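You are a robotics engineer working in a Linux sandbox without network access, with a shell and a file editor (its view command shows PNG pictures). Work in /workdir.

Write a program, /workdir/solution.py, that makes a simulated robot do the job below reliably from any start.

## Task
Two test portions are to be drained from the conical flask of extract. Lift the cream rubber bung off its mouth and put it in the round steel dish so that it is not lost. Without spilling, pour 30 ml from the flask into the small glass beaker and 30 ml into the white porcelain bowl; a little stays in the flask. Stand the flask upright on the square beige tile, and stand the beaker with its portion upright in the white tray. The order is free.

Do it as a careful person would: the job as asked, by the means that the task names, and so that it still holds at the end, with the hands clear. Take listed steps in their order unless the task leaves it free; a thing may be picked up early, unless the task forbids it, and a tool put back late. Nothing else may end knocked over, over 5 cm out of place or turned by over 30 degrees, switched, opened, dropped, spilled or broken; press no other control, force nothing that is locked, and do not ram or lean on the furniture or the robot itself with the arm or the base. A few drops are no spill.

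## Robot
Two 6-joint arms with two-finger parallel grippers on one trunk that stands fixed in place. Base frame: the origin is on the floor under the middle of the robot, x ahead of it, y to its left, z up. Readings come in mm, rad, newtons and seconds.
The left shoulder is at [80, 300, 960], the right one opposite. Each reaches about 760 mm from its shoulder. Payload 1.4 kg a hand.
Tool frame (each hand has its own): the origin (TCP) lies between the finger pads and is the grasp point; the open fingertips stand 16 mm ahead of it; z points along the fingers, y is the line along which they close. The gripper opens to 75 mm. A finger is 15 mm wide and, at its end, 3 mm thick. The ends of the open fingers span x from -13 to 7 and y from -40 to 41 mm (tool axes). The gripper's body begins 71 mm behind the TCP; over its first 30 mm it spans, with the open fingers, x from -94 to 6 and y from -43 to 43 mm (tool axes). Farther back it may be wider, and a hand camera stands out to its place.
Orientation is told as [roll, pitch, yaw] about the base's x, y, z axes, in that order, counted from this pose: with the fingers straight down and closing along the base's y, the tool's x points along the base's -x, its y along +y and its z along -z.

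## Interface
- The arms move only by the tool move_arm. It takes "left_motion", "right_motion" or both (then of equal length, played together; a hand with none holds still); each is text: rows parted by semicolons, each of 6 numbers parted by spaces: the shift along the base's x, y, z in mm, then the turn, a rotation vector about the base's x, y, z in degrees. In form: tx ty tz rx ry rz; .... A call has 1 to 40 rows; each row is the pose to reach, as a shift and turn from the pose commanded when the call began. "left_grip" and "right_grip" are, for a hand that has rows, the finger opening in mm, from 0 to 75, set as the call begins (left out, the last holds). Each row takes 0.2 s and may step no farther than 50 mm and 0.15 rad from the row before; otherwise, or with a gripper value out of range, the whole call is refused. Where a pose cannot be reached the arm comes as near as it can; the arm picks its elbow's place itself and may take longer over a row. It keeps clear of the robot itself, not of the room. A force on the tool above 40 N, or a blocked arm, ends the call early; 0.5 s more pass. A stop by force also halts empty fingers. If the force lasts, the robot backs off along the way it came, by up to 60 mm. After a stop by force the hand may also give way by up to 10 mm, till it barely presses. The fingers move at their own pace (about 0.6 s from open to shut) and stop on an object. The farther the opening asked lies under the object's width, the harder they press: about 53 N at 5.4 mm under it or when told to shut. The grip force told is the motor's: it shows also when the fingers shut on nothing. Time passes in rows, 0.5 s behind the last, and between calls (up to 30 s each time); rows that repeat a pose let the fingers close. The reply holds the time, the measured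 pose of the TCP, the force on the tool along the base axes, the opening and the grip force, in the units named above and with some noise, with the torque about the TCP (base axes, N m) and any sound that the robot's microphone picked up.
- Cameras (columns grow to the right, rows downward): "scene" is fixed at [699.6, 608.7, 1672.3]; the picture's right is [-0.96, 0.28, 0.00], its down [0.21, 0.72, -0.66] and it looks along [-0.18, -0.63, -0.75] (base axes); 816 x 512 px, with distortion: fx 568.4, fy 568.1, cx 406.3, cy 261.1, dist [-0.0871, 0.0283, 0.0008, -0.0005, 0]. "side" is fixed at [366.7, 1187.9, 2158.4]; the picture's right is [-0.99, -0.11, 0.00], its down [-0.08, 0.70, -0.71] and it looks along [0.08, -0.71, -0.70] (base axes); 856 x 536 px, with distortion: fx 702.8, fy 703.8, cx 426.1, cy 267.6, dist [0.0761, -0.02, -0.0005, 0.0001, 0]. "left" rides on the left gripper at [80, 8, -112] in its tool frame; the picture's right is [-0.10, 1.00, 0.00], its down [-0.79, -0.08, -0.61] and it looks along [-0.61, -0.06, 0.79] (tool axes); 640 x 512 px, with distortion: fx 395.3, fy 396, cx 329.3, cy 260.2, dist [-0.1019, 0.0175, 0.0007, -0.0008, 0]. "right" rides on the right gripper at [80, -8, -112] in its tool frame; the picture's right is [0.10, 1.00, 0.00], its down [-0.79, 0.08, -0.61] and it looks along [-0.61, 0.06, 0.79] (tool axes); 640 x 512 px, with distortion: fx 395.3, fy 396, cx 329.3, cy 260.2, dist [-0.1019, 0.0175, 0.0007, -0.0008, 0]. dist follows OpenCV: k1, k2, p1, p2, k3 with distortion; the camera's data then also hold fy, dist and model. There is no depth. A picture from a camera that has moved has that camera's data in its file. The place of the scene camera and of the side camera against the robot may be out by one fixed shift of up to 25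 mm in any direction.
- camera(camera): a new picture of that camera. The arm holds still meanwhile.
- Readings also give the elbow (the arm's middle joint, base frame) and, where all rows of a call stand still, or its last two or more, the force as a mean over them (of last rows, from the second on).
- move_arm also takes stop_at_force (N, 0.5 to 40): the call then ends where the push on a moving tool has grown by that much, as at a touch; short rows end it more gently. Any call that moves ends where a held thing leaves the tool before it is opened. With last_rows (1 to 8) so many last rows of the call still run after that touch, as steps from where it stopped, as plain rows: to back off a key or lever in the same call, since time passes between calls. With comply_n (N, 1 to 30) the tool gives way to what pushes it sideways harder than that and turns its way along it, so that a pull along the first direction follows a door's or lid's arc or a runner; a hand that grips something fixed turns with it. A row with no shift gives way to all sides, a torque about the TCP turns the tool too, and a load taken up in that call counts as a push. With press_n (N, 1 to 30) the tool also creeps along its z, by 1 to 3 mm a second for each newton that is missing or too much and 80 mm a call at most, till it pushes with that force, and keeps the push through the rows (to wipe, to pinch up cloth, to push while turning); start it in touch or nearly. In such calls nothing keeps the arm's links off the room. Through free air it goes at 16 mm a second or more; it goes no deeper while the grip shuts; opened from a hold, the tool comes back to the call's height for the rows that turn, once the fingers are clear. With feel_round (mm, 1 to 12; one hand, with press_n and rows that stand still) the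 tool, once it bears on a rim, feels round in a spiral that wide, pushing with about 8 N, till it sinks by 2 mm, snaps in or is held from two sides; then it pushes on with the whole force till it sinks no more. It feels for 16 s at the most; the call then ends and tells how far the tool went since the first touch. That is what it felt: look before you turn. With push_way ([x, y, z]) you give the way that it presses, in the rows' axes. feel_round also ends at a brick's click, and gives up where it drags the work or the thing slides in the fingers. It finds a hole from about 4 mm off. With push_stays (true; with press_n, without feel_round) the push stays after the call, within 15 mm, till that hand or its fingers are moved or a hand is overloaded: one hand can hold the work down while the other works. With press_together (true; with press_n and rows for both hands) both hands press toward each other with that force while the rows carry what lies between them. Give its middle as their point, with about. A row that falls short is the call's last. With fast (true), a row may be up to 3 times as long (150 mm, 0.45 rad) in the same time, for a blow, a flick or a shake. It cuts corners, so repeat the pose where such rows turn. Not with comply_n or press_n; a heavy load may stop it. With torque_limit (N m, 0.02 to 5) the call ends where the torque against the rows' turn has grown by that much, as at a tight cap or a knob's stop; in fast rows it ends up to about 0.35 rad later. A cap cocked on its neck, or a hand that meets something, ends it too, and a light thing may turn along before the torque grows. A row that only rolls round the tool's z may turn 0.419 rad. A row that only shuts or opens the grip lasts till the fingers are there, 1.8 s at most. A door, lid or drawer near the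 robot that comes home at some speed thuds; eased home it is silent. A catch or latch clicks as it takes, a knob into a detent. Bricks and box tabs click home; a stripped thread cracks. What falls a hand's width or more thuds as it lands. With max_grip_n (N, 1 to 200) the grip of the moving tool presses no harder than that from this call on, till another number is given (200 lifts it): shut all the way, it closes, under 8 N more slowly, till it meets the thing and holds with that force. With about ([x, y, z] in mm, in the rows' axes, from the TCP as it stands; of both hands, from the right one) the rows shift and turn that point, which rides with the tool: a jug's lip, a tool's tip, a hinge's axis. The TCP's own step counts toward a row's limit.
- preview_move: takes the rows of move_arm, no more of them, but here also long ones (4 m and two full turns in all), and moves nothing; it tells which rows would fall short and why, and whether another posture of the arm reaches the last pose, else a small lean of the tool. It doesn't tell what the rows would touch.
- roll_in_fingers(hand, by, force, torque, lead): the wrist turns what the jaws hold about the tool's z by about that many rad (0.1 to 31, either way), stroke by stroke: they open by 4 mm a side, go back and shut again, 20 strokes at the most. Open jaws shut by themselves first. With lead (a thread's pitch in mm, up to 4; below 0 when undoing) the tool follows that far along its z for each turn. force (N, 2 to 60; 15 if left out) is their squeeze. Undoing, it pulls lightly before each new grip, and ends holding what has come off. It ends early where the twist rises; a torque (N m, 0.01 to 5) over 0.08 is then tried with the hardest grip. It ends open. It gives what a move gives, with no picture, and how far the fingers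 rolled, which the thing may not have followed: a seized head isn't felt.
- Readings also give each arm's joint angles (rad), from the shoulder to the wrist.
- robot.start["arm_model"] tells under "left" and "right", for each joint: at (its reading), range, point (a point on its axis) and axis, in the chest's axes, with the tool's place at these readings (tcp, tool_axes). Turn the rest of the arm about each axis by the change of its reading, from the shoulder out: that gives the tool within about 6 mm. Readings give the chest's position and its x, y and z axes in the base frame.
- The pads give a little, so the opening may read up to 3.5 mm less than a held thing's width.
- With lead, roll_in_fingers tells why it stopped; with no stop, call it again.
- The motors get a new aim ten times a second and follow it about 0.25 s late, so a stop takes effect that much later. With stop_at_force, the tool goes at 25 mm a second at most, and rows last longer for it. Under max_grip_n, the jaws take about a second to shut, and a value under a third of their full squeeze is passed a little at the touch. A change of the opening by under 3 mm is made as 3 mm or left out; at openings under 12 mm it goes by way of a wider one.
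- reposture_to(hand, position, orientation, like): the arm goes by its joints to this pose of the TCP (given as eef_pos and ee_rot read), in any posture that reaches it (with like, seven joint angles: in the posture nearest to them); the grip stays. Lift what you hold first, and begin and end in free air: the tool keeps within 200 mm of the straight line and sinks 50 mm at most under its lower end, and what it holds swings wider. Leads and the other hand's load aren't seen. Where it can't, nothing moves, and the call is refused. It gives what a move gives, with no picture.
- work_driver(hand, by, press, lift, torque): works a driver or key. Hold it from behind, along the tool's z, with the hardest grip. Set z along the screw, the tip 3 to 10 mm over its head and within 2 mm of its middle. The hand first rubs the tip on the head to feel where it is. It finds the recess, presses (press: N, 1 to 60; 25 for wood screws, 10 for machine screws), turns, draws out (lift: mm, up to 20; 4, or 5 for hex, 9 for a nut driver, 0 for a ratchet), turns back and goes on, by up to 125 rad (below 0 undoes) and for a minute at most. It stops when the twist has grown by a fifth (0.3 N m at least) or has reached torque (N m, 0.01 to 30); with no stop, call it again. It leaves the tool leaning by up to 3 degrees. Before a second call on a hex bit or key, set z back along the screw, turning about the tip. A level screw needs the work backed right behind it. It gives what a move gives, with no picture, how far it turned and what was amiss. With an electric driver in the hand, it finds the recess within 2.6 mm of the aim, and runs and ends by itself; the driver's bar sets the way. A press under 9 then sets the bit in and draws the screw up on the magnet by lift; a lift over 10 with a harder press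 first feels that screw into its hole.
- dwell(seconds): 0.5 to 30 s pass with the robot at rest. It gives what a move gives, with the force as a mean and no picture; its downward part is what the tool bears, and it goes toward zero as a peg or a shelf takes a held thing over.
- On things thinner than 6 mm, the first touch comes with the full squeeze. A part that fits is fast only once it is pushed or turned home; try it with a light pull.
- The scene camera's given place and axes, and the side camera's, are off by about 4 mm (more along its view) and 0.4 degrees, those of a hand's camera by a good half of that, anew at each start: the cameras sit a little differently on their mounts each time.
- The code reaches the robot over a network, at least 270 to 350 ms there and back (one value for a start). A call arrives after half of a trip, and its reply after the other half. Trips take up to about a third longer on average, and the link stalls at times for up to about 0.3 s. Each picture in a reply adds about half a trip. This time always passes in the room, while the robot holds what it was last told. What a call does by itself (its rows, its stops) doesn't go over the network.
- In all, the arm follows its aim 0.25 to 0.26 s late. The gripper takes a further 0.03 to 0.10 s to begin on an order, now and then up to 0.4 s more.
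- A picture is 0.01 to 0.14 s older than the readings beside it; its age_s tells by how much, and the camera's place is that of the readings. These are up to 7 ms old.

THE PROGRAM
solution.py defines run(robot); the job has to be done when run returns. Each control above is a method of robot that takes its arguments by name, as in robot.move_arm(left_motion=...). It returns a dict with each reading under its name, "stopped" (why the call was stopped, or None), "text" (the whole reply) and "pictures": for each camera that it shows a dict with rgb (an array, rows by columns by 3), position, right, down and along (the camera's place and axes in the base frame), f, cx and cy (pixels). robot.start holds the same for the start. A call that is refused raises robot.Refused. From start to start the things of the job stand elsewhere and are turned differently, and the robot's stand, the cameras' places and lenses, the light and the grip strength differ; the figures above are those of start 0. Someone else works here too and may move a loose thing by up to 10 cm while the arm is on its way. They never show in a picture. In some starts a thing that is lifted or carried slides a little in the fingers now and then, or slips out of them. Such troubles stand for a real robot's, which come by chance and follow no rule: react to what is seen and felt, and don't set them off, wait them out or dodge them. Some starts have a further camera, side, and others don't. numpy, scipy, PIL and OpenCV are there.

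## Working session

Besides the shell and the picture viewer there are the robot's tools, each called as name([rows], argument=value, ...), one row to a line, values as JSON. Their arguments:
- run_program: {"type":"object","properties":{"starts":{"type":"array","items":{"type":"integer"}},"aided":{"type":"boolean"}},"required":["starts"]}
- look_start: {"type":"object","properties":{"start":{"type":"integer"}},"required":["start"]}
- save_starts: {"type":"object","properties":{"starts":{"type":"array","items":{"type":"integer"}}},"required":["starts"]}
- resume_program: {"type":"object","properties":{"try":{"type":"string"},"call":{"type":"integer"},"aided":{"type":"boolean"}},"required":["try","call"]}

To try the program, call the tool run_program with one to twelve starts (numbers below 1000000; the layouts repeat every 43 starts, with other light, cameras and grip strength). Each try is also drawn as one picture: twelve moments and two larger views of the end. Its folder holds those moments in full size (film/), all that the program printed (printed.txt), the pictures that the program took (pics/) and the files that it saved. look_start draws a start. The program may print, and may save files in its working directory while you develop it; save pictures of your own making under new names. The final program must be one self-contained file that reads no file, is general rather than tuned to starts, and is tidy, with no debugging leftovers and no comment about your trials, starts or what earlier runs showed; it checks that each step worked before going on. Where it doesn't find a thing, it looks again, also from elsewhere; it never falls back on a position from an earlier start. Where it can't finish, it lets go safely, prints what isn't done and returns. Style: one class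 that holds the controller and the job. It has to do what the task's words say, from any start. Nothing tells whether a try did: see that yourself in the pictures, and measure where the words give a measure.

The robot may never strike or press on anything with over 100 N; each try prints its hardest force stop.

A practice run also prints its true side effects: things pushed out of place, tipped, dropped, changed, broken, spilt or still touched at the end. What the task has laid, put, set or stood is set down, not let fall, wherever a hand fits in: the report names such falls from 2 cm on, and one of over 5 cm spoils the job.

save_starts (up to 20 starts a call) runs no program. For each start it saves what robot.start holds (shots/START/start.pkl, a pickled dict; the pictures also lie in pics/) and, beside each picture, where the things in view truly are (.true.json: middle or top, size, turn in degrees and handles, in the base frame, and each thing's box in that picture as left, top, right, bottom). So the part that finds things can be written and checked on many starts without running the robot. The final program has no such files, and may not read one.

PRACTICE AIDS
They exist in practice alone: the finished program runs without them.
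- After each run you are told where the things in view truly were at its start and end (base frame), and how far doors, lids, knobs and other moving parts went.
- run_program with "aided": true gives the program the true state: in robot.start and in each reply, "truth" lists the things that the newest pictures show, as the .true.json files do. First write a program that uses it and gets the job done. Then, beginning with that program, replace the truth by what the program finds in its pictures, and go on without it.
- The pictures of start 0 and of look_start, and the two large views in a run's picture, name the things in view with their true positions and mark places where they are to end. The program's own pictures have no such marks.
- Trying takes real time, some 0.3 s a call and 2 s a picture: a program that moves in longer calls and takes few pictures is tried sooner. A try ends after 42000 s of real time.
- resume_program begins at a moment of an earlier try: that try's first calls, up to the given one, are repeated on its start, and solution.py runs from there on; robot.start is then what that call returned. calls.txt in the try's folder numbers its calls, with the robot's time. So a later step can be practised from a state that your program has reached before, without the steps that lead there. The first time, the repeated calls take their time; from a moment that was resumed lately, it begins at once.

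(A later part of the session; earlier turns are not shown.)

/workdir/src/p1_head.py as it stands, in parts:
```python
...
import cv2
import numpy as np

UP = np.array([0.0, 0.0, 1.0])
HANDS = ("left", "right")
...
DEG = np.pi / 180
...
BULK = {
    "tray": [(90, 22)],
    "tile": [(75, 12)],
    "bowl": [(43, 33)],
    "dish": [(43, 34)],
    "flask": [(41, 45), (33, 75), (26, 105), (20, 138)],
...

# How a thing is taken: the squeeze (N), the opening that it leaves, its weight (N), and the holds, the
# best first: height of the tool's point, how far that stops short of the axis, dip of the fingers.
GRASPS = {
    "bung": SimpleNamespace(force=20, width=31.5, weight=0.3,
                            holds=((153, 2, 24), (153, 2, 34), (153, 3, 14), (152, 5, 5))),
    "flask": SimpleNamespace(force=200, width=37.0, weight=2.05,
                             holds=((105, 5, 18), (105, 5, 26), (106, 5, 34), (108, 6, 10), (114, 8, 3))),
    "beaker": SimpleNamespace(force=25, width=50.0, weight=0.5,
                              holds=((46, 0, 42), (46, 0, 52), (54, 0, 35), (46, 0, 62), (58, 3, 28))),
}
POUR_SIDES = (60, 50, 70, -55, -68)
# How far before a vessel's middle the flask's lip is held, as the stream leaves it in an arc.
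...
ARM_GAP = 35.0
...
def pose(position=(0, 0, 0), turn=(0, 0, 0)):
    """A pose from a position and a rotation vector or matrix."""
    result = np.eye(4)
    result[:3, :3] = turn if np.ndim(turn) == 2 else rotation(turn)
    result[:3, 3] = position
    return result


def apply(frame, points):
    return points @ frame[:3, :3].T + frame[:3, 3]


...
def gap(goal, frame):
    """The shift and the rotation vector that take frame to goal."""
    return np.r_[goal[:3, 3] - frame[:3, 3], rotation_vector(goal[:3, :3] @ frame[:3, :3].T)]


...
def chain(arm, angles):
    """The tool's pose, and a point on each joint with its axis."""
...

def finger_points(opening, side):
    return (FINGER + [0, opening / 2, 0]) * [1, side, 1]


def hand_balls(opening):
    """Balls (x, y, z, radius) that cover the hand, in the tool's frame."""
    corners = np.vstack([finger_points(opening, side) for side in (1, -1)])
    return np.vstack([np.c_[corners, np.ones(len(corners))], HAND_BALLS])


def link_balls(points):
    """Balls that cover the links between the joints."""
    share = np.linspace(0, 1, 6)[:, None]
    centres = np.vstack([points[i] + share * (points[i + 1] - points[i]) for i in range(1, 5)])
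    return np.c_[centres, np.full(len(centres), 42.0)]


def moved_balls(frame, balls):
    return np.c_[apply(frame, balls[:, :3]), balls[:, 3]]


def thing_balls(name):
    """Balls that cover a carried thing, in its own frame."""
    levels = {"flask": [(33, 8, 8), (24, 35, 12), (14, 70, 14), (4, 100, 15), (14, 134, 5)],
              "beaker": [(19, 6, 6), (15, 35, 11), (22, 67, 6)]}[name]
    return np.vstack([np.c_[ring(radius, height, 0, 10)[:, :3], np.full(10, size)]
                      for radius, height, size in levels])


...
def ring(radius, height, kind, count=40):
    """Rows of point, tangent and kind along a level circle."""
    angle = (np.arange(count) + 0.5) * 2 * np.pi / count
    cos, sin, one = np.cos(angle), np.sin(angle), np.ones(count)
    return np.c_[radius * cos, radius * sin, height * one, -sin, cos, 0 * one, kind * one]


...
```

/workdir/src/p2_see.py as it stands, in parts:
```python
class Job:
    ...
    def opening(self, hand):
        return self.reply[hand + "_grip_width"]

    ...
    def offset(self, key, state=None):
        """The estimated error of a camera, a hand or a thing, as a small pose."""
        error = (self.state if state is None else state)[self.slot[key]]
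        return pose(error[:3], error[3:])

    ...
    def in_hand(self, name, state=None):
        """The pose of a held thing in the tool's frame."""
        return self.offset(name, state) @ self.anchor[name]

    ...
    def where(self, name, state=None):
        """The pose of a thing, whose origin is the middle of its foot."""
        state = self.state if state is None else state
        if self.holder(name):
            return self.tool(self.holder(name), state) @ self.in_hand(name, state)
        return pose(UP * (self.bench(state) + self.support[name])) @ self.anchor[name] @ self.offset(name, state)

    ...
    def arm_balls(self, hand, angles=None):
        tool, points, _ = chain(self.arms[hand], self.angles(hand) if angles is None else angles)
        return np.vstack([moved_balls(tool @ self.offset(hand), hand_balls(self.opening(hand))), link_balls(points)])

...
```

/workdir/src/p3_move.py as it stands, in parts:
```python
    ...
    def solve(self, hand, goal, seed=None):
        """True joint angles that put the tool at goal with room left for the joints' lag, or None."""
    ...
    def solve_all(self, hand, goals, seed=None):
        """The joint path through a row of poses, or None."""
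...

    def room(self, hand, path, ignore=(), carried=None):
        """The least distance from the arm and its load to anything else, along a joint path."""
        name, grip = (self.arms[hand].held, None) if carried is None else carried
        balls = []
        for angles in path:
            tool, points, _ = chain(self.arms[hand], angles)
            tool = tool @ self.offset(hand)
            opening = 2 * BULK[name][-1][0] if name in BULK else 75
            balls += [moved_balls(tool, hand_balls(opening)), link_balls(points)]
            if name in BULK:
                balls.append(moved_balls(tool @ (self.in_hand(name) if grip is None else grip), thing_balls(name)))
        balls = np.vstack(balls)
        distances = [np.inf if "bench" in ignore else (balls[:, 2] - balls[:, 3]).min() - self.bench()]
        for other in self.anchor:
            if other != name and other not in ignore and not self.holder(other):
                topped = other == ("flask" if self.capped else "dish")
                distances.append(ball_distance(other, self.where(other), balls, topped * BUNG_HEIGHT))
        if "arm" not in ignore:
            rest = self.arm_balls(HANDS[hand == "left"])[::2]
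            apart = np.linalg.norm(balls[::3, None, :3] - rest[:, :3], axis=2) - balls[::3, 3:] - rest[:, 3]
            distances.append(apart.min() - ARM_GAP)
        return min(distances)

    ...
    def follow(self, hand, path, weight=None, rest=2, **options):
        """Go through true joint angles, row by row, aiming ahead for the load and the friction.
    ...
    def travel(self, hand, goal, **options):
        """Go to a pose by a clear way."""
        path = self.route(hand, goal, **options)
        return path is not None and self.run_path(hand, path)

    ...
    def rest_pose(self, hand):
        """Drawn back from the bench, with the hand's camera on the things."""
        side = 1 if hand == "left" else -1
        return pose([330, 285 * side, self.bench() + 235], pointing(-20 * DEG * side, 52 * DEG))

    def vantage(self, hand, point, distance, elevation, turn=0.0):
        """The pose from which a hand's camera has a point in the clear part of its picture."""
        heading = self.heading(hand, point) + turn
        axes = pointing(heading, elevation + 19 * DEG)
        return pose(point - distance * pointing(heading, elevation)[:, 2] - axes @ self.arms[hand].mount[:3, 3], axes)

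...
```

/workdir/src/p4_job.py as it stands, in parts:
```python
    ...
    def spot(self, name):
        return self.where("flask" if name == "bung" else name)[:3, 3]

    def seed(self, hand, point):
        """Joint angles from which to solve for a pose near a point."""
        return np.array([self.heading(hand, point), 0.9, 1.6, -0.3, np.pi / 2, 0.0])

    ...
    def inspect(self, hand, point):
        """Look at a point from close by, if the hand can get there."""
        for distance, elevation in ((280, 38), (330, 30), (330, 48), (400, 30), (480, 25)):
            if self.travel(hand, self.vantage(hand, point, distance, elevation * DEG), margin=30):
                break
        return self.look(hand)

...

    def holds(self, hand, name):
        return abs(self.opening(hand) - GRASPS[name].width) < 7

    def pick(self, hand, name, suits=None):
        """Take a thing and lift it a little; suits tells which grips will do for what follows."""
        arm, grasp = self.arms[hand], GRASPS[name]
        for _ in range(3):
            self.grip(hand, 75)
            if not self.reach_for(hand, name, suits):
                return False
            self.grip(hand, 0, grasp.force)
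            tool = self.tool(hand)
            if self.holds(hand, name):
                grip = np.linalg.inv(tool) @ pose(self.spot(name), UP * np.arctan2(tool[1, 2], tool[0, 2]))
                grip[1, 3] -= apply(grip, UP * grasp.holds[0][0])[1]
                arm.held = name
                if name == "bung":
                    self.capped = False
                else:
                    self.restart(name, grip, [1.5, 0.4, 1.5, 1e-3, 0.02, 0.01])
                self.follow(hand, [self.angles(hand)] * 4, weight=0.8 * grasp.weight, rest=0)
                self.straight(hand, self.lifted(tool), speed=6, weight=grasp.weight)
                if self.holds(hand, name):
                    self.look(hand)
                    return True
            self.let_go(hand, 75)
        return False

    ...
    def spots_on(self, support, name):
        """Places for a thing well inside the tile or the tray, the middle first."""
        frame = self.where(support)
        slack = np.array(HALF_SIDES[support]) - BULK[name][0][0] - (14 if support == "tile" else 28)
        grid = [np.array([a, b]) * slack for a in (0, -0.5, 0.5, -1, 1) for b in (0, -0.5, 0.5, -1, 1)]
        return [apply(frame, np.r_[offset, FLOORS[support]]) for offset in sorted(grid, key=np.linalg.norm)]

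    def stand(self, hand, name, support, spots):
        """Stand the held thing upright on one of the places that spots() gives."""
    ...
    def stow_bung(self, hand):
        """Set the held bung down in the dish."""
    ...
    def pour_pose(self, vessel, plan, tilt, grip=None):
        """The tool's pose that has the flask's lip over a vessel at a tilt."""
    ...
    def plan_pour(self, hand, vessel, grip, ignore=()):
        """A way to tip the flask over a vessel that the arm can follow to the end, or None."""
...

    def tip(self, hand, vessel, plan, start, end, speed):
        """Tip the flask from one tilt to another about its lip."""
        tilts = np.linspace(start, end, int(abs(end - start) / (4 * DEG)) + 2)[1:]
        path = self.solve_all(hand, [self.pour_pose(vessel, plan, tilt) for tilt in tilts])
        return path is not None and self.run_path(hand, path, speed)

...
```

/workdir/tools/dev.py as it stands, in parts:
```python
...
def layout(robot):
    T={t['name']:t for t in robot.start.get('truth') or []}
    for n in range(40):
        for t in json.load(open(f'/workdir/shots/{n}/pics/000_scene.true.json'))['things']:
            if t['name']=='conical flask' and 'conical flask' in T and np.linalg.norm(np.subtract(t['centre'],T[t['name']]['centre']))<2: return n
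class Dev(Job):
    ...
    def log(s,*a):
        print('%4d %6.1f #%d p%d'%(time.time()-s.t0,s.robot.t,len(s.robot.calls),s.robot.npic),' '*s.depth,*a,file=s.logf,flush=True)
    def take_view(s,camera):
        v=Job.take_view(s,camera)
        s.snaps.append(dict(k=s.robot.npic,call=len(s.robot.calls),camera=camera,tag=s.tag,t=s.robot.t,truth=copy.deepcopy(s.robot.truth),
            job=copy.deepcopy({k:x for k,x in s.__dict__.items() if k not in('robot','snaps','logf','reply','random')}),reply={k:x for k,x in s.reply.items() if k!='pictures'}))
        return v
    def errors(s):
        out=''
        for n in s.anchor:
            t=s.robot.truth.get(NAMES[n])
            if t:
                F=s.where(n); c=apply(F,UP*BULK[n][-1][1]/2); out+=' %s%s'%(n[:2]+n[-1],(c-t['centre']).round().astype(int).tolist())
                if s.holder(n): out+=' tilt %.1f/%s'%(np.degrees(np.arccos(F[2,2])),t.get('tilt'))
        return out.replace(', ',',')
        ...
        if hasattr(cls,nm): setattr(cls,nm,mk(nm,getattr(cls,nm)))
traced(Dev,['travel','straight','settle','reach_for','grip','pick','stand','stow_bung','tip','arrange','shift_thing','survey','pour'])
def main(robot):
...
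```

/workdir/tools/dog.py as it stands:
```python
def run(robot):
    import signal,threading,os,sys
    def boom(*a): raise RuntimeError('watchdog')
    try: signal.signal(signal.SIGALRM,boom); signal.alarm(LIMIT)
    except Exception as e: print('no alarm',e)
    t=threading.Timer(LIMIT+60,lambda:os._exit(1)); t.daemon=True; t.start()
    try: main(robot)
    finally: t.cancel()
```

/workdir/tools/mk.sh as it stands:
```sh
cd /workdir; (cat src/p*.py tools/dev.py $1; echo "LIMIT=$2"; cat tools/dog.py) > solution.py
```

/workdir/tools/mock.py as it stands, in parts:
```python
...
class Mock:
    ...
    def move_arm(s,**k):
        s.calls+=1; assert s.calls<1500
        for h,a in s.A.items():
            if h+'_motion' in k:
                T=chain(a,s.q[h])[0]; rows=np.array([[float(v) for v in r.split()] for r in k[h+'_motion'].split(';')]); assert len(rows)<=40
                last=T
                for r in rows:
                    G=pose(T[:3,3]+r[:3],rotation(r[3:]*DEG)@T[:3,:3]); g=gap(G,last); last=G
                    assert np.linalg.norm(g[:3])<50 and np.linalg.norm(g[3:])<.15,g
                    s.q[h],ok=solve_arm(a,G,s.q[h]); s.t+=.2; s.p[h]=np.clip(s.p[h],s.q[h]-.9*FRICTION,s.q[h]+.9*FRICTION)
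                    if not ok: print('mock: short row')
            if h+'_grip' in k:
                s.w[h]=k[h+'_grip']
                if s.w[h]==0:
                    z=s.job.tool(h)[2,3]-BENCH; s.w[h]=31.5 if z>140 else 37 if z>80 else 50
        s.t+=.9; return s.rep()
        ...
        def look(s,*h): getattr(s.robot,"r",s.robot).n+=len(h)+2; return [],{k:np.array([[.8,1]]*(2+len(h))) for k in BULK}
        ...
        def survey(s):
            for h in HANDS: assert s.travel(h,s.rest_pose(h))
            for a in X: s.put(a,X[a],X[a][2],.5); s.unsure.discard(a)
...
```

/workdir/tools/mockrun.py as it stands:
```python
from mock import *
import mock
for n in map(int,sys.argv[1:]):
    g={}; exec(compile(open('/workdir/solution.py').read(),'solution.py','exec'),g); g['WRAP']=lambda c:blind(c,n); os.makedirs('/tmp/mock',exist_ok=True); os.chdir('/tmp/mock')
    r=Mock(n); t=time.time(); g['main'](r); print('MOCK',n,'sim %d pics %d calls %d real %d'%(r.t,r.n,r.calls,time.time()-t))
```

View /workdir/view/m.png

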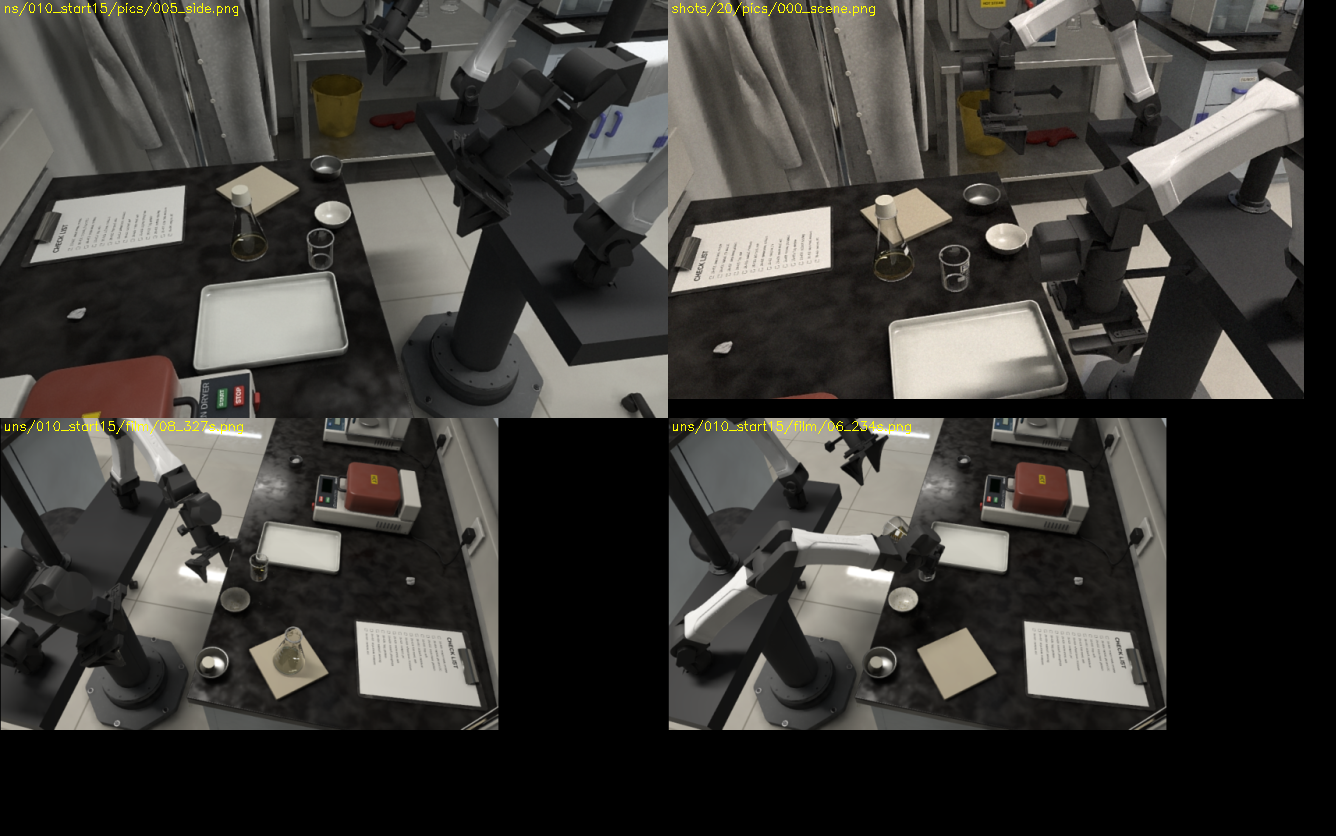

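```bash
cd /workdir; python - <<'E'
p=open('src/p1_head.py').read()
p=p.replace('''def finger_points(''','''def held_width(name, grip):
    """The opening that the fingers have on a thing with this pose in the tool's frame."""
    if name == "flask":
        return np.interp(np.linalg.inv(grip)[2, 3], [26, 112], [74, 34])
    return {"bung": 32.0, "beaker": 52.0}[name]


def finger_points(''')
p=p.replace("force=20, width=31.5, weight","force=20, weight").replace("force=200, width=37.0, weight","force=200, weight").replace("force=25, width=50.0, weight","force=25, weight")
p=p.replace("# How a thing is taken: the squeeze (N), the opening that it leaves, its weight (N), and the holds, the\n# best first:","# How a thing is taken: the squeeze (N), its weight (N), and the holds, the best\n# first:")
open('src/p1_head.py','w').write(p)
p=open('src/p3_move.py').read()
a=p.index('    def room('); b=p.index('        distances = [np.inf')
p=p[:a]+'''    def swept(self, hand, path, carried=None):
        """Balls that cover the arm and its load, (name, grip), along a joint path."""
        name = self.arms[hand].held
        name, grip = carried or (name, self.in_hand(name) if name in BULK else None)
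        balls = []
        for angles in path:
            tool, points, _ = chain(self.arms[hand], angles)
            tool = tool @ self.offset(hand)
            balls += [moved_balls(tool, hand_balls(held_width(name, grip) if name in BULK else 75)), link_balls(points)]
            if name in BULK:
                balls.append(moved_balls(tool @ grip, thing_balls(name)))
        return np.vstack(balls)

    def room(self, hand, path, ignore=(), carried=None):
        """The least distance from the arm and its load to anything else, along a joint path."""
        name = carried[0] if carried else self.arms[hand].held
        balls = self.swept(hand, path, carried)
'''+p[b:]
p=p.replace('''            rest = self.arm_balls(HANDS[hand == "left"])[::2]
            apart = np.linalg.norm(balls[::3, None, :3] - rest[:, :3], axis=2) - balls[::3, 3:] - rest[:, 3]
            distances.append(apart.min() - ARM_GAP)
''','''            other = HANDS[hand == "left"]
            distances.append(apart(balls, self.swept(other, [self.angles(other)])) - ARM_GAP)
''')
open('src/p3_move.py','w').write(p)
p=open('src/p1_head.py').read()
p=p.replace("import numpy as np\n","import numpy as np\nfrom scipy.spatial.distance import cdist\n")
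p=p.replace('''def thing_balls(''','''def apart(balls, others):
    """The least distance between two sets of balls."""
    return (cdist(balls[:, :3], others[:, :3]) - balls[:, 3:] - others[:, 3]).min()


def in_sight(eye, points, balls):
    """For each point, whether the way to it from the eye misses all the balls."""
    rays, centres = points - eye, balls[:, :3] - eye
    share = np.clip(rays @ centres.T / np.square(rays).sum(1)[:, None], 0, 1)
    return (np.linalg.norm(share[..., None] * rays[:, None] - centres, axis=2) > balls[:, 3]).all(1)


def thing_balls(''')
open('src/p1_head.py','w').write(p)
p=open('src/p4_job.py').read()
p=p.replace('''    def holds(self, hand, name):
        return abs(self.opening(hand) - GRASPS[name].width) < 7

''','')
p=p.replace('''            if self.holds(hand, name):
                grip = np.linalg.inv(tool) @ pose(self.spot(name), UP * np.arctan2(tool[1, 2], tool[0, 2]))
                grip[1, 3] -= apply(grip, UP * grasp.holds[0][0])[1]
''','''            grip = np.linalg.inv(tool) @ pose(self.spot(name), UP * np.arctan2(tool[1, 2], tool[0, 2]))
            grip[1, 3] -= apply(grip, UP * np.linalg.inv(grip)[2, 3])[1]
            width = self.opening(hand)
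            if abs(width - held_width(name, grip)) < 7:
''')
p=p.replace("                if self.holds(hand, name):\n","                if abs(self.opening(hand) - width) < 7:\n")
p=p.replace('''    def tip(self''','''    def watch(self, vessel, plan):
        """Bring the left hand's camera to where it has the best view into a vessel during a pour."""
        path = self.solve_all("right", [self.pour_pose(vessel, plan, tilt * DEG) for tilt in range(0, 106, 15)])
        busy, pouring = self.swept("right", path), self.swept("right", path[-2:])
        target = self.spot(vessel) + UP * 17
        pool = ring(BULK[vessel][0][0] - 8, 0, 0, 16)[:, :3] + target
        if vessel == "bowl":
            pouring = np.vstack([pouring, moved_balls(self.where("beaker"), thing_balls("beaker"))])
        choices = []
        for distance in (260, 300, 350, 420):
            for elevation in WATCH_ANGLES[vessel] + np.array([-14, -7, 0, 7]):
                for turn in range(-60, 41, 20):
                    goal = self.vantage("left", target, distance, elevation * DEG, turn * DEG)
                    angles = self.solve("left", goal, self.seed("left", goal[:3, 3]))
                    if angles is None or self.room("left", [angles], ["arm"]) < 25:
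                        continue
                    balls = self.swept("left", [angles])
                    if apart(balls, busy) > ARM_GAP + 8 and not ((balls[:, 0] > 610) & (balls[:, 1] > 260)).any():
                        seen = in_sight((goal @ self.arms["left"].mount)[:3, 3], pool, pouring).mean()
                        choices.append((distance / 400 + abs(elevation - WATCH_ANGLES[vessel]) / 60 - seen, goal))
        return any(self.travel("left", goal) for _, goal in sorted(choices, key=lambda choice: choice[0])[:8])

    def tip(self''')
open('src/p4_job.py','w').write(p)
p=open('src/p1_head.py').read()
p=p.replace("POUR_SIDES =",'WATCH_ANGLES = {"beaker": 24, "bowl": 46}\nPOUR_SIDES =')
open('src/p1_head.py','w').write(p)
p=open('tools/mock.py').read()
p=p.replace("s.w[h]=31.5 if z>140 else 37 if z>80 else 50","s.w[h]=31.5 if z>140 else 52 if np.linalg.norm((s.job.tool(h)[:3,3]-s.job.spot('beaker'))[:2])<20 else np.interp(z,[26,112],[74,34])")
open('tools/mock.py','w').write(p)
E
sed -i "s/'survey','pour'/'survey','pour','watch'/" tools/dev.py
cat > tools/x_pour2.py <<'E'
VAR={18:(60,105,12,'bowl',0),1:(60,80,200,'bowl',0),3:(75,80,20,'beaker',0),27:(35,105,200,'bowl',0),21:(85,65,30,'beaker',0),0:(60,105,200,'beaker',1),8:(60,92,25,'bowl',0),29:(45,120,15,'beaker',0)}
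def script(j):
    global POUR_SIDES
    n=layout(j.robot); side,z,force,v,fast=VAR[n]; POUR_SIDES=(side,); GRASPS['flask'].force=force
    GRASPS['flask'].holds=tuple((z,5 if z>90 else 2,d) for d in (18,26,34,42))
    j.log('layout',n); j.survey(); j.look()
    assert j.pick('right','bung') and j.stow_bung('right'); j.look('right')
    assert j.pick('right','flask',lambda g:j.plan_pour('right',v,g) is not None)
    p=j.plan_pour('right',v,j.in_hand('flask')); j.log('plan',v,p)
    assert j.travel('right',j.pour_pose(v,p,0)); j.watch(v,p)
    j.tag='empty '+v; j.look(*HANDS)
    assert j.tip('right',v,p,0,68*DEG,18); j.look(*HANDS)
    last=80*DEG; assert j.tip('right',v,p,68*DEG,last,10); j.look(*HANDS)
    for t in np.array([97,97,97] if fast else [87,89,90.5,92,93,94,95,95])*DEG:
        j.follow('right',j.solve_all('right',[j.pour_pose(v,p,x) for x in np.linspace(last,t,max(3,int((t-last)/DEG/3)))[1:]]),rest=0); last=t; j.tag='pour %s %.1f'%(v,t/DEG)
        for cam in HANDS: j.take_view(cam)
        j.log(j.tag,j.errors(),(gap(j.pour_pose(v,p,t),j.tool('right'))[:3]).round(1))
    j.tip('right',v,p,last,70*DEG,18); j.tag='back '+v
    for cam in HANDS: j.take_view(cam)
    j.tip('right',v,p,70*DEG,0,24); j.tag='up '+v; j.look(*HANDS); j.travel('left',j.rest_pose('left')); j.tag=''
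    assert j.stand('right','flask','tile',lambda:j.spots_on('tile','flask'))
    j.tag='rest'
    j.inspect('right',j.spot('flask')+UP*15); j.inspect('right',j.spot(v)); j.travel('right',j.rest_pose('right'))
    for el in (55,35) if v=='bowl' else (12,30):
        any(j.travel('left',j.vantage('left',j.spot(v)+UP*15,d,el*DEG)) for d in (240,300,360)); j.look('left')
E
bash tools/mk.sh tools/x_pour2.py 3000; cd tools;  export OMP_NUM_THREADS=1 OPENBLAS_NUM_THREADS=1; for n in 18 1 3 27 21 0 8 29; do timeout 500 python mockrun.py $n | tail -4 | cut -c1-200;  grep  "plan \|watch\|pick right flask" /tmp/mock/log.txt | cut -c20-160; done
```

```text
MOCK 18 sim 161 pics 97 calls 52 real 1
 pick right flask -> True [665, 24, 935] dip 18 w 36.8
 plan bowl namespace(heading=np.float64(1.6568257116356038), side=1.0471975511965976, height=22)
 watch bowl -> True 
MOCK 1 sim 158 pics 97 calls 52 real 1
 pick right flask -> True [688, -15, 913] dip 26 w 48.6
 plan bowl namespace(heading=np.float64(2.285683375695969), side=1.0471975511965976, height=38)
 watch bowl -> True 
MOCK 3 sim 158 pics 97 calls 52 real 1
 pick right flask -> True [673, -28, 912] dip 26 w 48.8
 plan beaker namespace(heading=np.float64(1.8951472453945972), side=1.3089969389957472, height=38)
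 watch beaker -> True 
MOCK 27 sim 159 pics 97 calls 51 real 1
 pick right flask -> True [634, -79, 939] dip 26 w 36.6
 plan bowl namespace(heading=np.float64(1.770883333651468), side=0.6108652381980153, height=22)
 watch bowl -> True 
           ~~~~~~^^^^^^^^^^^^^^^^^^^^^^^^^^^^^^^^^^^^^^^^^^^^^^^^^^^^^^^^^^^^^^^
AssertionError

MOCK 21 sim 56 pics 32 calls 20 real 0
 pick right flask -> False [554, -108, 946] dip 49 w 75.0
MOCK 0 sim 151 pics 87 calls 47 real 1
 pick right flask -> True [707, -68, 935] dip 18 w 36.8
 plan beaker namespace(heading=np.float64(2.0212989279019418), side=1.0471975511965976, height=22)
 watch beaker -> True 
MOCK 8 sim 153 pics 97 calls 50 real 2
 pick right flask -> True [683, -26, 923] dip 18 w 42.6
 plan bowl namespace(heading=np.float64(1.155445051359867), side=1.0471975511965976, height=22)
 watch bowl -> False 
MOCK 29 sim 168 pics 97 calls 54 real 1
 pick right flask -> True [701, -86, 952] dip 18 w 34.0
 plan beaker namespace(heading=np.float64(1.7974249111299068), side=0.7853981633974483, height=22)
 watch beaker -> True 
```

```bash
cd /workdir; cp tools/x_pour2.py /tmp/x.py; sed -i "s/VAR\[n\]/(85,68,30,'beaker',0) if os.environ.get('A') else (60,92,25,'bowl',0)/" /tmp/x.py; bash tools/mk.sh /tmp/x.py 3000; cd tools;  export OMP_NUM_THREADS=1 OPENBLAS_NUM_THREADS=1; for n in 4 7 14 17 19 22 36 37; do A=1 timeout 500 python mockrun.py $n >/dev/null;  echo $n $(grep  "plan \|watch\|pick right flask" /tmp/mock/log.txt | cut -c20-160); done;  for n in 20 34 15 39; do timeout 500 python mockrun.py $n >/dev/null;  echo $n $(grep  "plan \|watch\|pick right flask" /tmp/mock/log.txt | cut -c20-160); done
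```

```text
4 pick right flask -> False [578, -93, 937] dip 57 w 75.0
7 pick right flask -> False [540, -49, 948] dip 49 w 75.0
14 pick right flask -> False [553, -39, 948] dip 49 w 75.0
17 pick right flask -> False [579, -70, 937] dip 57 w 75.0
19 pick right flask -> False [524, -30, 937] dip 57 w 75.0
22 pick right flask -> False [526, -33, 948] dip 49 w 75.0
36 pick right flask -> False [524, -34, 948] dip 49 w 75.0
37 pick right flask -> False [564, -80, 937] dip 57 w 75.0
20 pick right flask -> True [703, -13, 924] dip 18 w 42.8 plan bowl namespace(heading=np.float64(2.316143302461405), side=1.0471975511965976, height=22) watch bowl -> True
34 pick right flask -> True [695, 49, 924] dip 18 w 42.9 plan bowl namespace(heading=np.float64(2.3153103926547356), side=1.0471975511965976, height=29) watch bowl -> True
15 pick right flask -> True [681, 60, 924] dip 18 w 42.5 plan bowl namespace(heading=np.float64(2.0160137015101447), side=1.0471975511965976, height=22) watch bowl -> True
39 pick right flask -> True [684, 19, 927] dip 26 w 42.3 plan bowl namespace(heading=np.float64(2.262978361371104), side=1.0471975511965976, height=22) watch bowl -> True
```

```bash
cd /workdir; sed -i "s/21:(85,65,30,'beaker',0)/20:(50,105,200,'beaker',0)/; s/,8:(60,92/,15:(60,92/" tools/x_pour2.py; bash tools/mk.sh tools/x_pour2.py 3000; cd tools;  export OMP_NUM_THREADS=1 OPENBLAS_NUM_THREADS=1; python mockrun.py 20 15
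```

```text
Traceback (most recent call last):
  File "solution.py", line 1325, in main
    try: script(job)
         ~~~~~~^^^^^
  File "solution.py", line 1335, in script
    assert j.pick('right','flask',lambda g:j.plan_pour('right',v,g) is not None)
           ~~~~~~^^^^^^^^^^^^^^^^^^^^^^^^^^^^^^^^^^^^^^^^^^^^^^^^^^^^^^^^^^^^^^^
AssertionError

MOCK 20 sim 56 pics 32 calls 20 real 0
MOCK 15 sim 165 pics 97 calls 52 real 1
```

run_program(starts=[18,1,3,27,20,0,15,29], aided=true)

```text
start 18: the program ran to its end; ended at 230 s after 157 calls; force stops 0; side effects: none; picture: runs/011_start18/film.png
truly, at the start (base frame, mm): rubber bung middle [676.0, 32.0, 939.0], turned -30.0 degrees; steel weighing dish middle [503.0, -188.0, 805.0], turned -99.0 degrees; conical flask middle [677.0, 31.0, 857.0], turned -30.0 degrees; small beaker middle [555.0, 165.0, 824.0], turned -180.0 degrees; evaporating dish middle [531.0, 29.0, 805.0], turned -20.0 degrees; cooling tile middle [711.0, -129.0, 794.0], turned -79.0 degrees; enamel tray middle [728.0, 240.0, 799.0], turned -87.0 degrees; moisture analyser power switch middle [676.0, 440.0, 833.0], turned to -0.0 degrees (shut 0.0, open 24.0); moisture analyser stop key middle [697.0, 445.0, 865.0], slid to -0.0 (shut 0.0, open 3.0); moisture analyser start key middle [720.0, 445.0, 865.0], slid to -0.0 (shut 0.0, open 3.0); weighing left drawer middle [625.0, 377.0, 576.0], slid to 0.0 (shut 0.0, open 360.0)
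truly, at the end (base frame, mm): rubber bung middle [498.0, -189.0, 805.0], turned -41.0 degrees; steel weighing dish middle [505.0, -187.0, 805.0], turned -99.0 degrees; conical flask middle [707.0, -123.0, 869.0], turned -49.0 degrees; small beaker middle [555.0, 165.0, 824.0], turned -180.0 degrees; evaporating dish middle [531.0, 29.0, 805.0], turned -20.0 degrees; cooling tile middle [711.0, -129.0, 794.0], turned -79.0 degrees; enamel tray middle [728.0, 240.0, 799.0], turned -87.0 degrees; weighing right drawer middle [625.0, -18.0, 576.0], slid to 0.0 (shut 0.0, open 360.0); moisture analyser power switch middle [676.0, 440.0, 833.0], turned to -0.0 degrees (shut 0.0, open 24.0)
truly, parts that move: moisture analyser power switch turns from 0 (shut) to 24 (open) degrees: -0 at the start, -0 to -0 on the way, -0 at the end; moisture analyser stop key slides from 0 (shut) to 3 (open) mm: -0 at the start, -0 to -0 on the way, -0 at the end; moisture analyser start key slides from 0 (shut) to 3 (open) mm: -0 at the start, -0 to -0 on the way, -0 at the end; weighing left drawer slides from 0 (shut) to 360 (open) mm: 0 at the start, 0 to 0 on the way, 0 at the end; weighing right drawer slides from 0 (shut) to 360 (open) mm: 0 at the start, 0 to 0 on the way, 0 at the end

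start 1: the program ran to its end; ended at 237 s after 156 calls; force stops 0; side effects: none; picture: runs/011_start1/film.png
truly, at the start (base frame, mm): rubber bung middle [696.0, -9.0, 939.0], turned -161.0 degrees; steel weighing dish middle [490.0, -151.0, 805.0], turned -63.0 degrees; conical flask middle [695.0, -9.0, 857.0], turned -161.0 degrees; small beaker middle [518.0, 63.0, 824.0], turned -81.0 degrees; evaporating dish middle [510.0, -30.0, 805.0], turned 0.0 degrees; cooling tile middle [691.0, -166.0, 794.0], turned -173.0 degrees; enamel tray middle [688.0, 215.0, 799.0], turned 178.0 degrees; moisture analyser power switch middle [676.0, 390.0, 833.0], turned to -0.0 degrees (shut 0.0, open 24.0); moisture analyser stop key middle [697.0, 395.0, 865.0], slid to -0.0 (shut 0.0, open 3.0); moisture analyser start key middle [720.0, 395.0, 865.0], slid to -0.0 (shut 0.0, open 3.0); weighing left drawer middle [625.0, 327.0, 576.0], slid to 0.0 (shut 0.0, open 360.0); weighing right drawer middle [625.0, -68.0, 576.0], slid to 0.0 (shut 0.0, open 360.0)
truly, at the end (base frame, mm): rubber bung middle [484.0, -155.0, 805.0], turned -156.0 degrees; steel weighing dish middle [489.0, -153.0, 805.0], turned -61.0 degrees; conical flask middle [692.0, -165.0, 869.0], turned -171.0 degrees; small beaker middle [518.0, 63.0, 824.0], turned -81.0 degrees; evaporating dish middle [510.0, -30.0, 805.0], turned 0.0 degrees; cooling tile middle [691.0, -166.0, 794.0], turned -173.0 degrees; enamel tray middle [688.0, 215.0, 799.0], turned 178.0 degrees; weighing right drawer middle [625.0, -68.0, 576.0], slid to 0.0 (shut 0.0, open 360.0); moisture analyser power switch middle [676.0, 390.0, 833.0], turned to -0.0 degrees (shut 0.0, open 24.0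)
truly, parts that move: moisture analyser power switch turns from 0 (shut) to 24 (open) degrees: -0 at the start, -0 to -0 on the way, -0 at the end; moisture analyser stop key slides from 0 (shut) to 3 (open) mm: -0 at the start, -0 to -0 on the way, -0 at the end; moisture analyser start key slides from 0 (shut) to 3 (open) mm: -0 at the start, -0 to -0 on the way, -0 at the end; weighing left drawer slides from 0 (shut) to 360 (open) mm: 0 at the start, 0 to 0 on the way, 0 at the end; weighing right drawer slides from 0 (shut) to 360 (open) mm: 0 at the start, 0 to 0 on the way, 0 at the end

start 3: the program ran to its end; ended at 113 s after 77 calls; force stops 0; side effects: flask is still touched; picture: runs/011_start3/film.png
truly, at the start (base frame, mm): rubber bung middle [682.0, -27.0, 939.0], turned 79.0 degrees; steel weighing dish middle [504.0, -148.0, 805.0], turned -171.0 degrees; conical flask middle [682.0, -26.0, 857.0], turned 79.0 degrees; small beaker middle [634.0, 81.0, 824.0], turned -107.0 degrees; evaporating dish middle [493.0, 4.0, 805.0], turned 69.0 degrees; cooling tile middle [691.0, -172.0, 794.0], turned 6.0 degrees; enamel tray middle [650.0, 220.0, 799.0], turned 0.0 degrees; moisture analyser power switch middle [676.0, 390.0, 833.0], turned to -0.0 degrees (shut 0.0, open 24.0); moisture analyser stop key middle [697.0, 395.0, 865.0], slid to -0.0 (shut 0.0, open 3.0); moisture analyser start key middle [720.0, 395.0, 865.0], slid to -0.0 (shut 0.0, open 3.0); weighing left drawer middle [625.0, 327.0, 576.0], slid to 0.0 (shut 0.0, open 360.0); weighing right drawer middle [625.0, -68.0, 576.0], slid to 0.0 (shut 0.0, open 360.0)
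truly, at the end (base frame, mm): rubber bung middle [502.0, -149.0, 805.0], turned 75.0 degrees; steel weighing dish middle [506.0, -147.0, 805.0], turned -171.0 degrees; conical flask middle [675.0, -31.0, 889.0], turned 78.0 degrees; small beaker middle [634.0, 81.0, 824.0], turned -107.0 degrees; evaporating dish middle [493.0, 4.0, 805.0], turned 69.0 degrees; cooling tile middle [691.0, -172.0, 794.0], turned 6.0 degrees; enamel tray middle [650.0, 220.0, 799.0], turned 0.0 degrees; weighing right drawer middle [625.0, -68.0, 576.0], slid to 0.0 (shut 0.0, open 360.0); clipboard middle [1000.0, -120.0, 797.0], turned -86.0 degrees; field soil clod middle [1001.0, 150.0, 797.0], turned 0.0 degrees; moisture analyser power switch middle [676.0, 390.0, 833.0], turned to -0.0 degrees (shut 0.0, open 24.0); moisture analyser stop key middle [697.0, 395.0, 865.0], slid to -0.0 (shut 0.0, open 3.0); moisture analyser start key middle [720.0, 395.0, 865.0], slid to -0.0 (shut 0.0, open 3.0)
truly, parts that move: moisture analyser power switch turns from 0 (shut) to 24 (open) degrees: -0 at the start, -0 to -0 on the way, -0 at the end; moisture analyser stop key slides from 0 (shut) to 3 (open) mm: -0 at the start, -0 to -0 on the way, -0 at the end; moisture analyser start key slides from 0 (shut) to 3 (open) mm: -0 at the start, -0 to -0 on the way, -0 at the end; weighing left drawer slides from 0 (shut) to 360 (open) mm: 0 at the start, 0 to 0 on the way, 0 at the end; weighing right drawer slides from 0 (shut) to 360 (open) mm: 0 at the start, 0 to 0 on the way, 0 at the end
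Traceback (most recent call last):
  File "solution.py", line 1325, in main
    try: script(job)
         ~~~~~~^^^^^
  File "solution.py", line 1337, in script
    assert j.travel('right',j.pour_pose(v,p,0)); j.watch(v,p)
                            ~~~~~~~~~~~^^^^^^^
  File "solution.py", line 1137, in pour_pose
    axes = rotation(UP * plan.heading) @ rotation([0, tilt, 0]) @ rotation(-UP * plan.side)
                         ^^^^^^^^^^^^
AttributeError: 'NoneType' object has no attribute 'heading'

start 27: the program ran to its end; ended at 127 s after 79 calls; force stops 0; side effects: none; picture: runs/011_start27/film.png
truly, at the start (base frame, mm): rubber bung middle [644.0, -75.0, 939.0], turned 43.0 degrees; steel weighing dish middle [475.0, -328.0, 805.0], turned 87.0 degrees; conical flask middle [645.0, -74.0, 857.0], turned 44.0 degrees; small beaker middle [506.0, 11.0, 824.0], turned -167.0 degrees; evaporating dish middle [492.0, -85.0, 805.0], turned -99.0 degrees; cooling tile middle [644.0, -233.0, 794.0], turned 79.0 degrees; enamel tray middle [650.0, 170.0, 799.0], turned 0.0 degrees; moisture analyser power switch middle [676.0, 340.0, 833.0], turned to -0.0 degrees (shut 0.0, open 24.0); moisture analyser stop key middle [697.0, 345.0, 865.0], slid to -0.0 (shut 0.0, open 3.0); moisture analyser start key middle [720.0, 345.0, 865.0], slid to -0.0 (shut 0.0, open 3.0); weighing left drawer middle [625.0, 277.0, 576.0], slid to 0.0 (shut 0.0, open 360.0); field soil clod middle [581.0, 650.0, 801.0], turned 10.0 degrees; moisture tin middle [580.0, 650.0, 802.0], turned -90.0 degrees; weighing right drawer middle [625.0, -118.0, 576.0], slid to 0.0 (shut 0.0, open 360.0)
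truly, at the end (base frame, mm): rubber bung middle [467.0, -328.0, 805.0], turned 18.0 degrees; steel weighing dish middle [477.0, -328.0, 805.0], turned 87.0 degrees; conical flask middle [615.0, -84.0, 857.0], turned 50.0 degrees; small beaker middle [506.0, 11.0, 824.0], turned -167.0 degrees; evaporating dish middle [492.0, -85.0, 805.0], turned -99.0 degrees; cooling tile middle [644.0, -233.0, 794.0], turned 79.0 degrees; enamel tray middle [650.0, 170.0, 799.0], turned 0.0 degrees; weighing right drawer middle [625.0, -118.0, 576.0], slid to 0.0 (shut 0.0, open 360.0); moisture analyser power switch middle [676.0, 340.0, 833.0], turned to -0.0 degrees (shut 0.0, open 24.0); moisture analyser stop key middle [697.0, 345.0, 865.0], slid to -0.0 (shut 0.0, open 3.0); moisture analyser start key middle [720.0, 345.0, 865.0], slid to -0.0 (shut 0.0, open 3.0)
truly, parts that move: moisture analyser power switch turns from 0 (shut) to 24 (open) degrees: -0 at the start, -0 to -0 on the way, -0 at the end; moisture analyser stop key slides from 0 (shut) to 3 (open) mm: -0 at the start, -0 to -0 on the way, -0 at the end; moisture analyser start key slides from 0 (shut) to 3 (open) mm: -0 at the start, -0 to -0 on the way, -0 at the end; weighing left drawer slides from 0 (shut) to 360 (open) mm: 0 at the start, 0 to 0 on the way, 0 at the end; weighing right drawer slides from 0 (shut) to 360 (open) mm: 0 at the start, 0 to 0 on the way, 0 at the end
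Traceback (most recent call last):
  File "solution.py", line 1325, in main
    try: script(job)
         ~~~~~~^^^^^
  File "solution.py", line 1337, in script
    assert j.travel('right',j.pour_pose(v,p,0)); j.watch(v,p)
           ~~~~~~~~^^^^^^^^^^^^^^^^^^^^^^^^^^^^
AssertionError

start 20: the program ran to its end; ended at 97 s after 60 calls; force stops 0; side effects: none; picture: runs/011_start20/film.png
truly, at the start (base frame, mm): rubber bung middle [715.0, -6.0, 939.0], turned -82.0 degrees; steel weighing dish middle [506.0, -185.0, 805.0], turned -150.0 degrees; conical flask middle [715.0, -7.0, 857.0], turned -81.0 degrees; small beaker middle [601.0, 56.0, 824.0], turned -129.0 degrees; evaporating dish middle [485.0, -27.0, 805.0], turned -90.0 degrees; cooling tile middle [683.0, -168.0, 794.0], turned -152.0 degrees; enamel tray middle [596.0, 235.0, 799.0], turned -178.0 degrees; moisture analyser power switch middle [676.0, 390.0, 833.0], turned to -0.0 degrees (shut 0.0, open 24.0); moisture analyser stop key middle [697.0, 395.0, 865.0], slid to -0.0 (shut 0.0, open 3.0); moisture analyser start key middle [720.0, 395.0, 865.0], slid to -0.0 (shut 0.0, open 3.0); weighing left drawer middle [625.0, 327.0, 576.0], slid to 0.0 (shut 0.0, open 360.0); field soil clod middle [581.0, 700.0, 801.0], turned 10.0 degrees; weighing right drawer middle [625.0, -68.0, 576.0], slid to 0.0 (shut 0.0, open 360.0); moisture tin middle [580.0, 700.0, 802.0], turned -90.0 degrees
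truly, at the end (base frame, mm): rubber bung middle [504.0, -182.0, 805.0], turned -90.0 degrees; steel weighing dish middle [508.0, -183.0, 805.0], turned -149.0 degrees; conical flask middle [715.0, -7.0, 857.0], turned -82.0 degrees; small beaker middle [601.0, 56.0, 824.0], turned -129.0 degrees; evaporating dish middle [485.0, -27.0, 805.0], turned -90.0 degrees; cooling tile middle [683.0, -168.0, 794.0], turned -152.0 degrees; enamel tray middle [596.0, 235.0, 799.0], turned -178.0 degrees; weighing right drawer middle [625.0, -68.0, 576.0], slid to 0.0 (shut 0.0, open 360.0); moisture analyser power switch middle [676.0, 390.0, 833.0], turned to -0.0 degrees (shut 0.0, open 24.0); moisture analyser stop key middle [697.0, 395.0, 865.0], slid to -0.0 (shut 0.0, open 3.0); moisture analyser start key middle [720.0, 395.0, 865.0], slid to -0.0 (shut 0.0, open 3.0)
truly, parts that move: moisture analyser power switch turns from 0 (shut) to 24 (open) degrees: -0 at the start, -0 to -0 on the way, -0 at the end; moisture analyser stop key slides from 0 (shut) to 3 (open) mm: -0 at the start, -0 to -0 on the way, -0 at the end; moisture analyser start key slides from 0 (shut) to 3 (open) mm: -0 at the start, -0 to -0 on the way, -0 at the end; weighing left drawer slides from 0 (shut) to 360 (open) mm: 0 at the start, 0 to 0 on the way, 0 at the end; weighing right drawer slides from 0 (shut) to 360 (open) mm: 0 at the start, 0 to 0 on the way, 0 at the end
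Traceback (most recent call last):
  File "solution.py", line 1325, in main
    try: script(job)
         ~~~~~~^^^^^
  File "solution.py", line 1335, in script
    assert j.pick('right','flask',lambda g:j.plan_pour('right',v,g) is not None)
           ~~~~~~^^^^^^^^^^^^^^^^^^^^^^^^^^^^^^^^^^^^^^^^^^^^^^^^^^^^^^^^^^^^^^^
AssertionError

start 0: the program ran to its end; ended at 231 s after 143 calls; force stops 0; side effects: none; picture: runs/011_start0/film.png
truly, at the start (base frame, mm): rubber bung middle [719.0, -63.0, 939.0], turned -20.0 degrees; steel weighing dish middle [492.0, -269.0, 805.0], turned 89.0 degrees; conical flask middle [720.0, -63.0, 857.0], turned -20.0 degrees; small beaker middle [580.0, 75.0, 824.0], turned -83.0 degrees; evaporating dish middle [509.0, -52.0, 805.0], turned -70.0 degrees; cooling tile middle [693.0, -253.0, 794.0], turned -158.0 degrees; enamel tray middle [714.0, 233.0, 799.0], turned -174.0 degrees; moisture analyser power switch middle [676.0, 390.0, 833.0], turned to -0.0 degrees (shut 0.0, open 24.0); moisture analyser stop key middle [697.0, 395.0, 865.0], slid to -0.0 (shut 0.0, open 3.0); moisture analyser start key middle [720.0, 395.0, 865.0], slid to -0.0 (shut 0.0, open 3.0); weighing left drawer middle [625.0, 327.0, 576.0], slid to 0.0 (shut 0.0, open 360.0)
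truly, at the end (base frame, mm): rubber bung middle [480.0, -266.0, 805.0], turned -44.0 degrees; steel weighing dish middle [489.0, -268.0, 805.0], turned 84.0 degrees; conical flask middle [693.0, -253.0, 869.0], turned -50.0 degrees; small beaker middle [580.0, 75.0, 824.0], turned -83.0 degrees; evaporating dish middle [509.0, -52.0, 805.0], turned -70.0 degrees; cooling tile middle [693.0, -253.0, 794.0], turned -158.0 degrees; enamel tray middle [714.0, 233.0, 799.0], turned -174.0 degrees; moisture analyser power switch middle [676.0, 390.0, 833.0], turned to -0.0 degrees (shut 0.0, open 24.0); moisture analyser stop key middle [697.0, 395.0, 865.0], slid to -0.0 (shut 0.0, open 3.0); moisture analyser start key middle [720.0, 395.0, 865.0], slid to -0.0 (shut 0.0, open 3.0); weighing right drawer middle [625.0, -68.0, 576.0], slid to 0.0 (shut 0.0, open 360.0); weighing left drawer middle [625.0, 327.0, 576.0], slid to 0.0 (shut 0.0, open 360.0)
truly, parts that move: moisture analyser power switch turns from 0 (shut) to 24 (open) degrees: -0 at the start, -0 to -0 on the way, -0 at the end; moisture analyser stop key slides from 0 (shut) to 3 (open) mm: -0 at the start, -0 to -0 on the way, -0 at the end; moisture analyser start key slides from 0 (shut) to 3 (open) mm: -0 at the start, -0 to -0 on the way, -0 at the end; weighing left drawer slides from 0 (shut) to 360 (open) mm: 0 at the start, 0 to 0 on the way, 0 at the end; weighing right drawer slides from 0 (shut) to 360 (open) mm: 0 at the start, 0 to 0 on the way, 0 at the end; moisture analyser lid turns from 0 (shut) to 85 (open) degrees: -0 at the start, -0 to -0 on the way, -0 at the end

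start 15: the program ran to its end; ended at 233 s after 155 calls; force stops 0; side effects: none; picture: runs/011_start15/film.png
truly, at the start (base frame, mm): rubber bung middle [690.0, 70.0, 939.0], turned -40.0 degrees; steel weighing dish middle [481.0, -187.0, 805.0], turned 154.0 degrees; conical flask middle [691.0, 69.0, 857.0], turned -40.0 degrees; small beaker middle [540.0, 133.0, 824.0], turned 97.0 degrees; evaporating dish middle [496.0, 11.0, 805.0], turned -68.0 degrees; cooling tile middle [668.0, -137.0, 794.0], turned -142.0 degrees; enamel tray middle [650.0, 270.0, 799.0], turned 0.0 degrees; moisture analyser power switch middle [676.0, 440.0, 833.0], turned to -0.0 degrees (shut 0.0, open 24.0); moisture analyser stop key middle [697.0, 445.0, 865.0], slid to -0.0 (shut 0.0, open 3.0); moisture analyser start key middle [720.0, 445.0, 865.0], slid to -0.0 (shut 0.0, open 3.0); weighing left drawer middle [625.0, 377.0, 576.0], slid to 0.0 (shut 0.0, open 360.0)
truly, at the end (base frame, mm): rubber bung middle [474.0, -192.0, 811.0], turned -57.0 degrees; steel weighing dish middle [483.0, -188.0, 805.0], turned 153.0 degrees; conical flask middle [669.0, -136.0, 869.0], turned -101.0 degrees; small beaker middle [540.0, 133.0, 824.0], turned 97.0 degrees; evaporating dish middle [496.0, 11.0, 805.0], turned -68.0 degrees; cooling tile middle [668.0, -137.0, 794.0], turned -142.0 degrees; enamel tray middle [650.0, 270.0, 799.0], turned 0.0 degrees; weighing right drawer middle [625.0, -18.0, 576.0], slid to 0.0 (shut 0.0, open 360.0)
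truly, parts that move: moisture analyser power switch turns from 0 (shut) to 24 (open) degrees: -0 at the start, -0 to -0 on the way, -0 at the end; moisture analyser stop key slides from 0 (shut) to 3 (open) mm: -0 at the start, -0 to -0 on the way, -0 at the end; moisture analyser start key slides from 0 (shut) to 3 (open) mm: -0 at the start, -0 to -0 on the way, -0 at the end; weighing left drawer slides from 0 (shut) to 360 (open) mm: 0 at the start, 0 to 0 on the way, 0 at the end; weighing right drawer slides from 0 (shut) to 360 (open) mm: 0 at the start, 0 to 0 on the way, 0 at the end

start 29: the program ran to its end; ended at 234 s after 158 calls; force stops 0; side effects: none; picture: runs/011_start29/film.png
truly, at the start (base frame, mm): rubber bung middle [712.0, -81.0, 939.0], turned -39.0 degrees; steel weighing dish middle [543.0, -272.0, 805.0], turned 12.0 degrees; conical flask middle [713.0, -82.0, 857.0], turned -39.0 degrees; small beaker middle [525.0, 63.0, 824.0], turned 70.0 degrees; evaporating dish middle [526.0, -56.0, 805.0], turned -108.0 degrees; cooling tile middle [698.0, -247.0, 794.0], turned 76.0 degrees; enamel tray middle [748.0, 173.0, 799.0], turned 135.0 degrees; moisture analyser power switch middle [676.0, 390.0, 833.0], turned to -0.0 degrees (shut 0.0, open 24.0); moisture analyser stop key middle [697.0, 395.0, 865.0], slid to -0.0 (shut 0.0, open 3.0); moisture analyser start key middle [720.0, 395.0, 865.0], slid to -0.0 (shut 0.0, open 3.0); weighing left drawer middle [625.0, 327.0, 576.0], slid to 0.0 (shut 0.0, open 360.0); weighing right drawer middle [625.0, -68.0, 576.0], slid to 0.0 (shut 0.0, open 360.0)
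truly, at the end (base frame, mm): rubber bung middle [535.0, -272.0, 805.0], turned -54.0 degrees; steel weighing dish middle [545.0, -271.0, 805.0], turned 12.0 degrees; conical flask middle [698.0, -247.0, 869.0], turned -78.0 degrees; small beaker middle [523.0, 64.0, 824.0], turned 69.0 degrees; evaporating dish middle [526.0, -56.0, 805.0], turned -108.0 degrees; cooling tile middle [698.0, -247.0, 794.0], turned 76.0 degrees; enamel tray middle [748.0, 173.0, 799.0], turned 135.0 degrees; moisture analyser power switch middle [676.0, 390.0, 833.0], turned to -0.0 degrees (shut 0.0, open 24.0); moisture analyser stop key middle [697.0, 395.0, 865.0], slid to -0.0 (shut 0.0, open 3.0); weighing right drawer middle [625.0, -68.0, 576.0], slid to 0.0 (shut 0.0, open 360.0); moisture analyser start key middle [720.0, 395.0, 865.0], slid to -0.0 (shut 0.0, open 3.0); weighing left drawer middle [625.0, 327.0, 576.0], slid to 0.0 (shut 0.0, open 360.0)
truly, parts that move: moisture analyser power switch turns from 0 (shut) to 24 (open) degrees: -0 at the start, -0 to -0 on the way, -0 at the end; moisture analyser stop key slides from 0 (shut) to 3 (open) mm: -0 at the start, -0 to -0 on the way, -0 at the end; moisture analyser start key slides from 0 (shut) to 3 (open) mm: -0 at the start, -0 to -0 on the way, -0 at the end; weighing left drawer slides from 0 (shut) to 360 (open) mm: 0 at the start, 0 to 0 on the way, 0 at the end; weighing right drawer slides from 0 (shut) to 360 (open) mm: 0 at the start, 0 to 0 on the way, 0 at the end; moisture analyser lid turns from 0 (shut) to 85 (open) degrees: -0 at the start, -0 to -0 on the way, -0 at the end
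```

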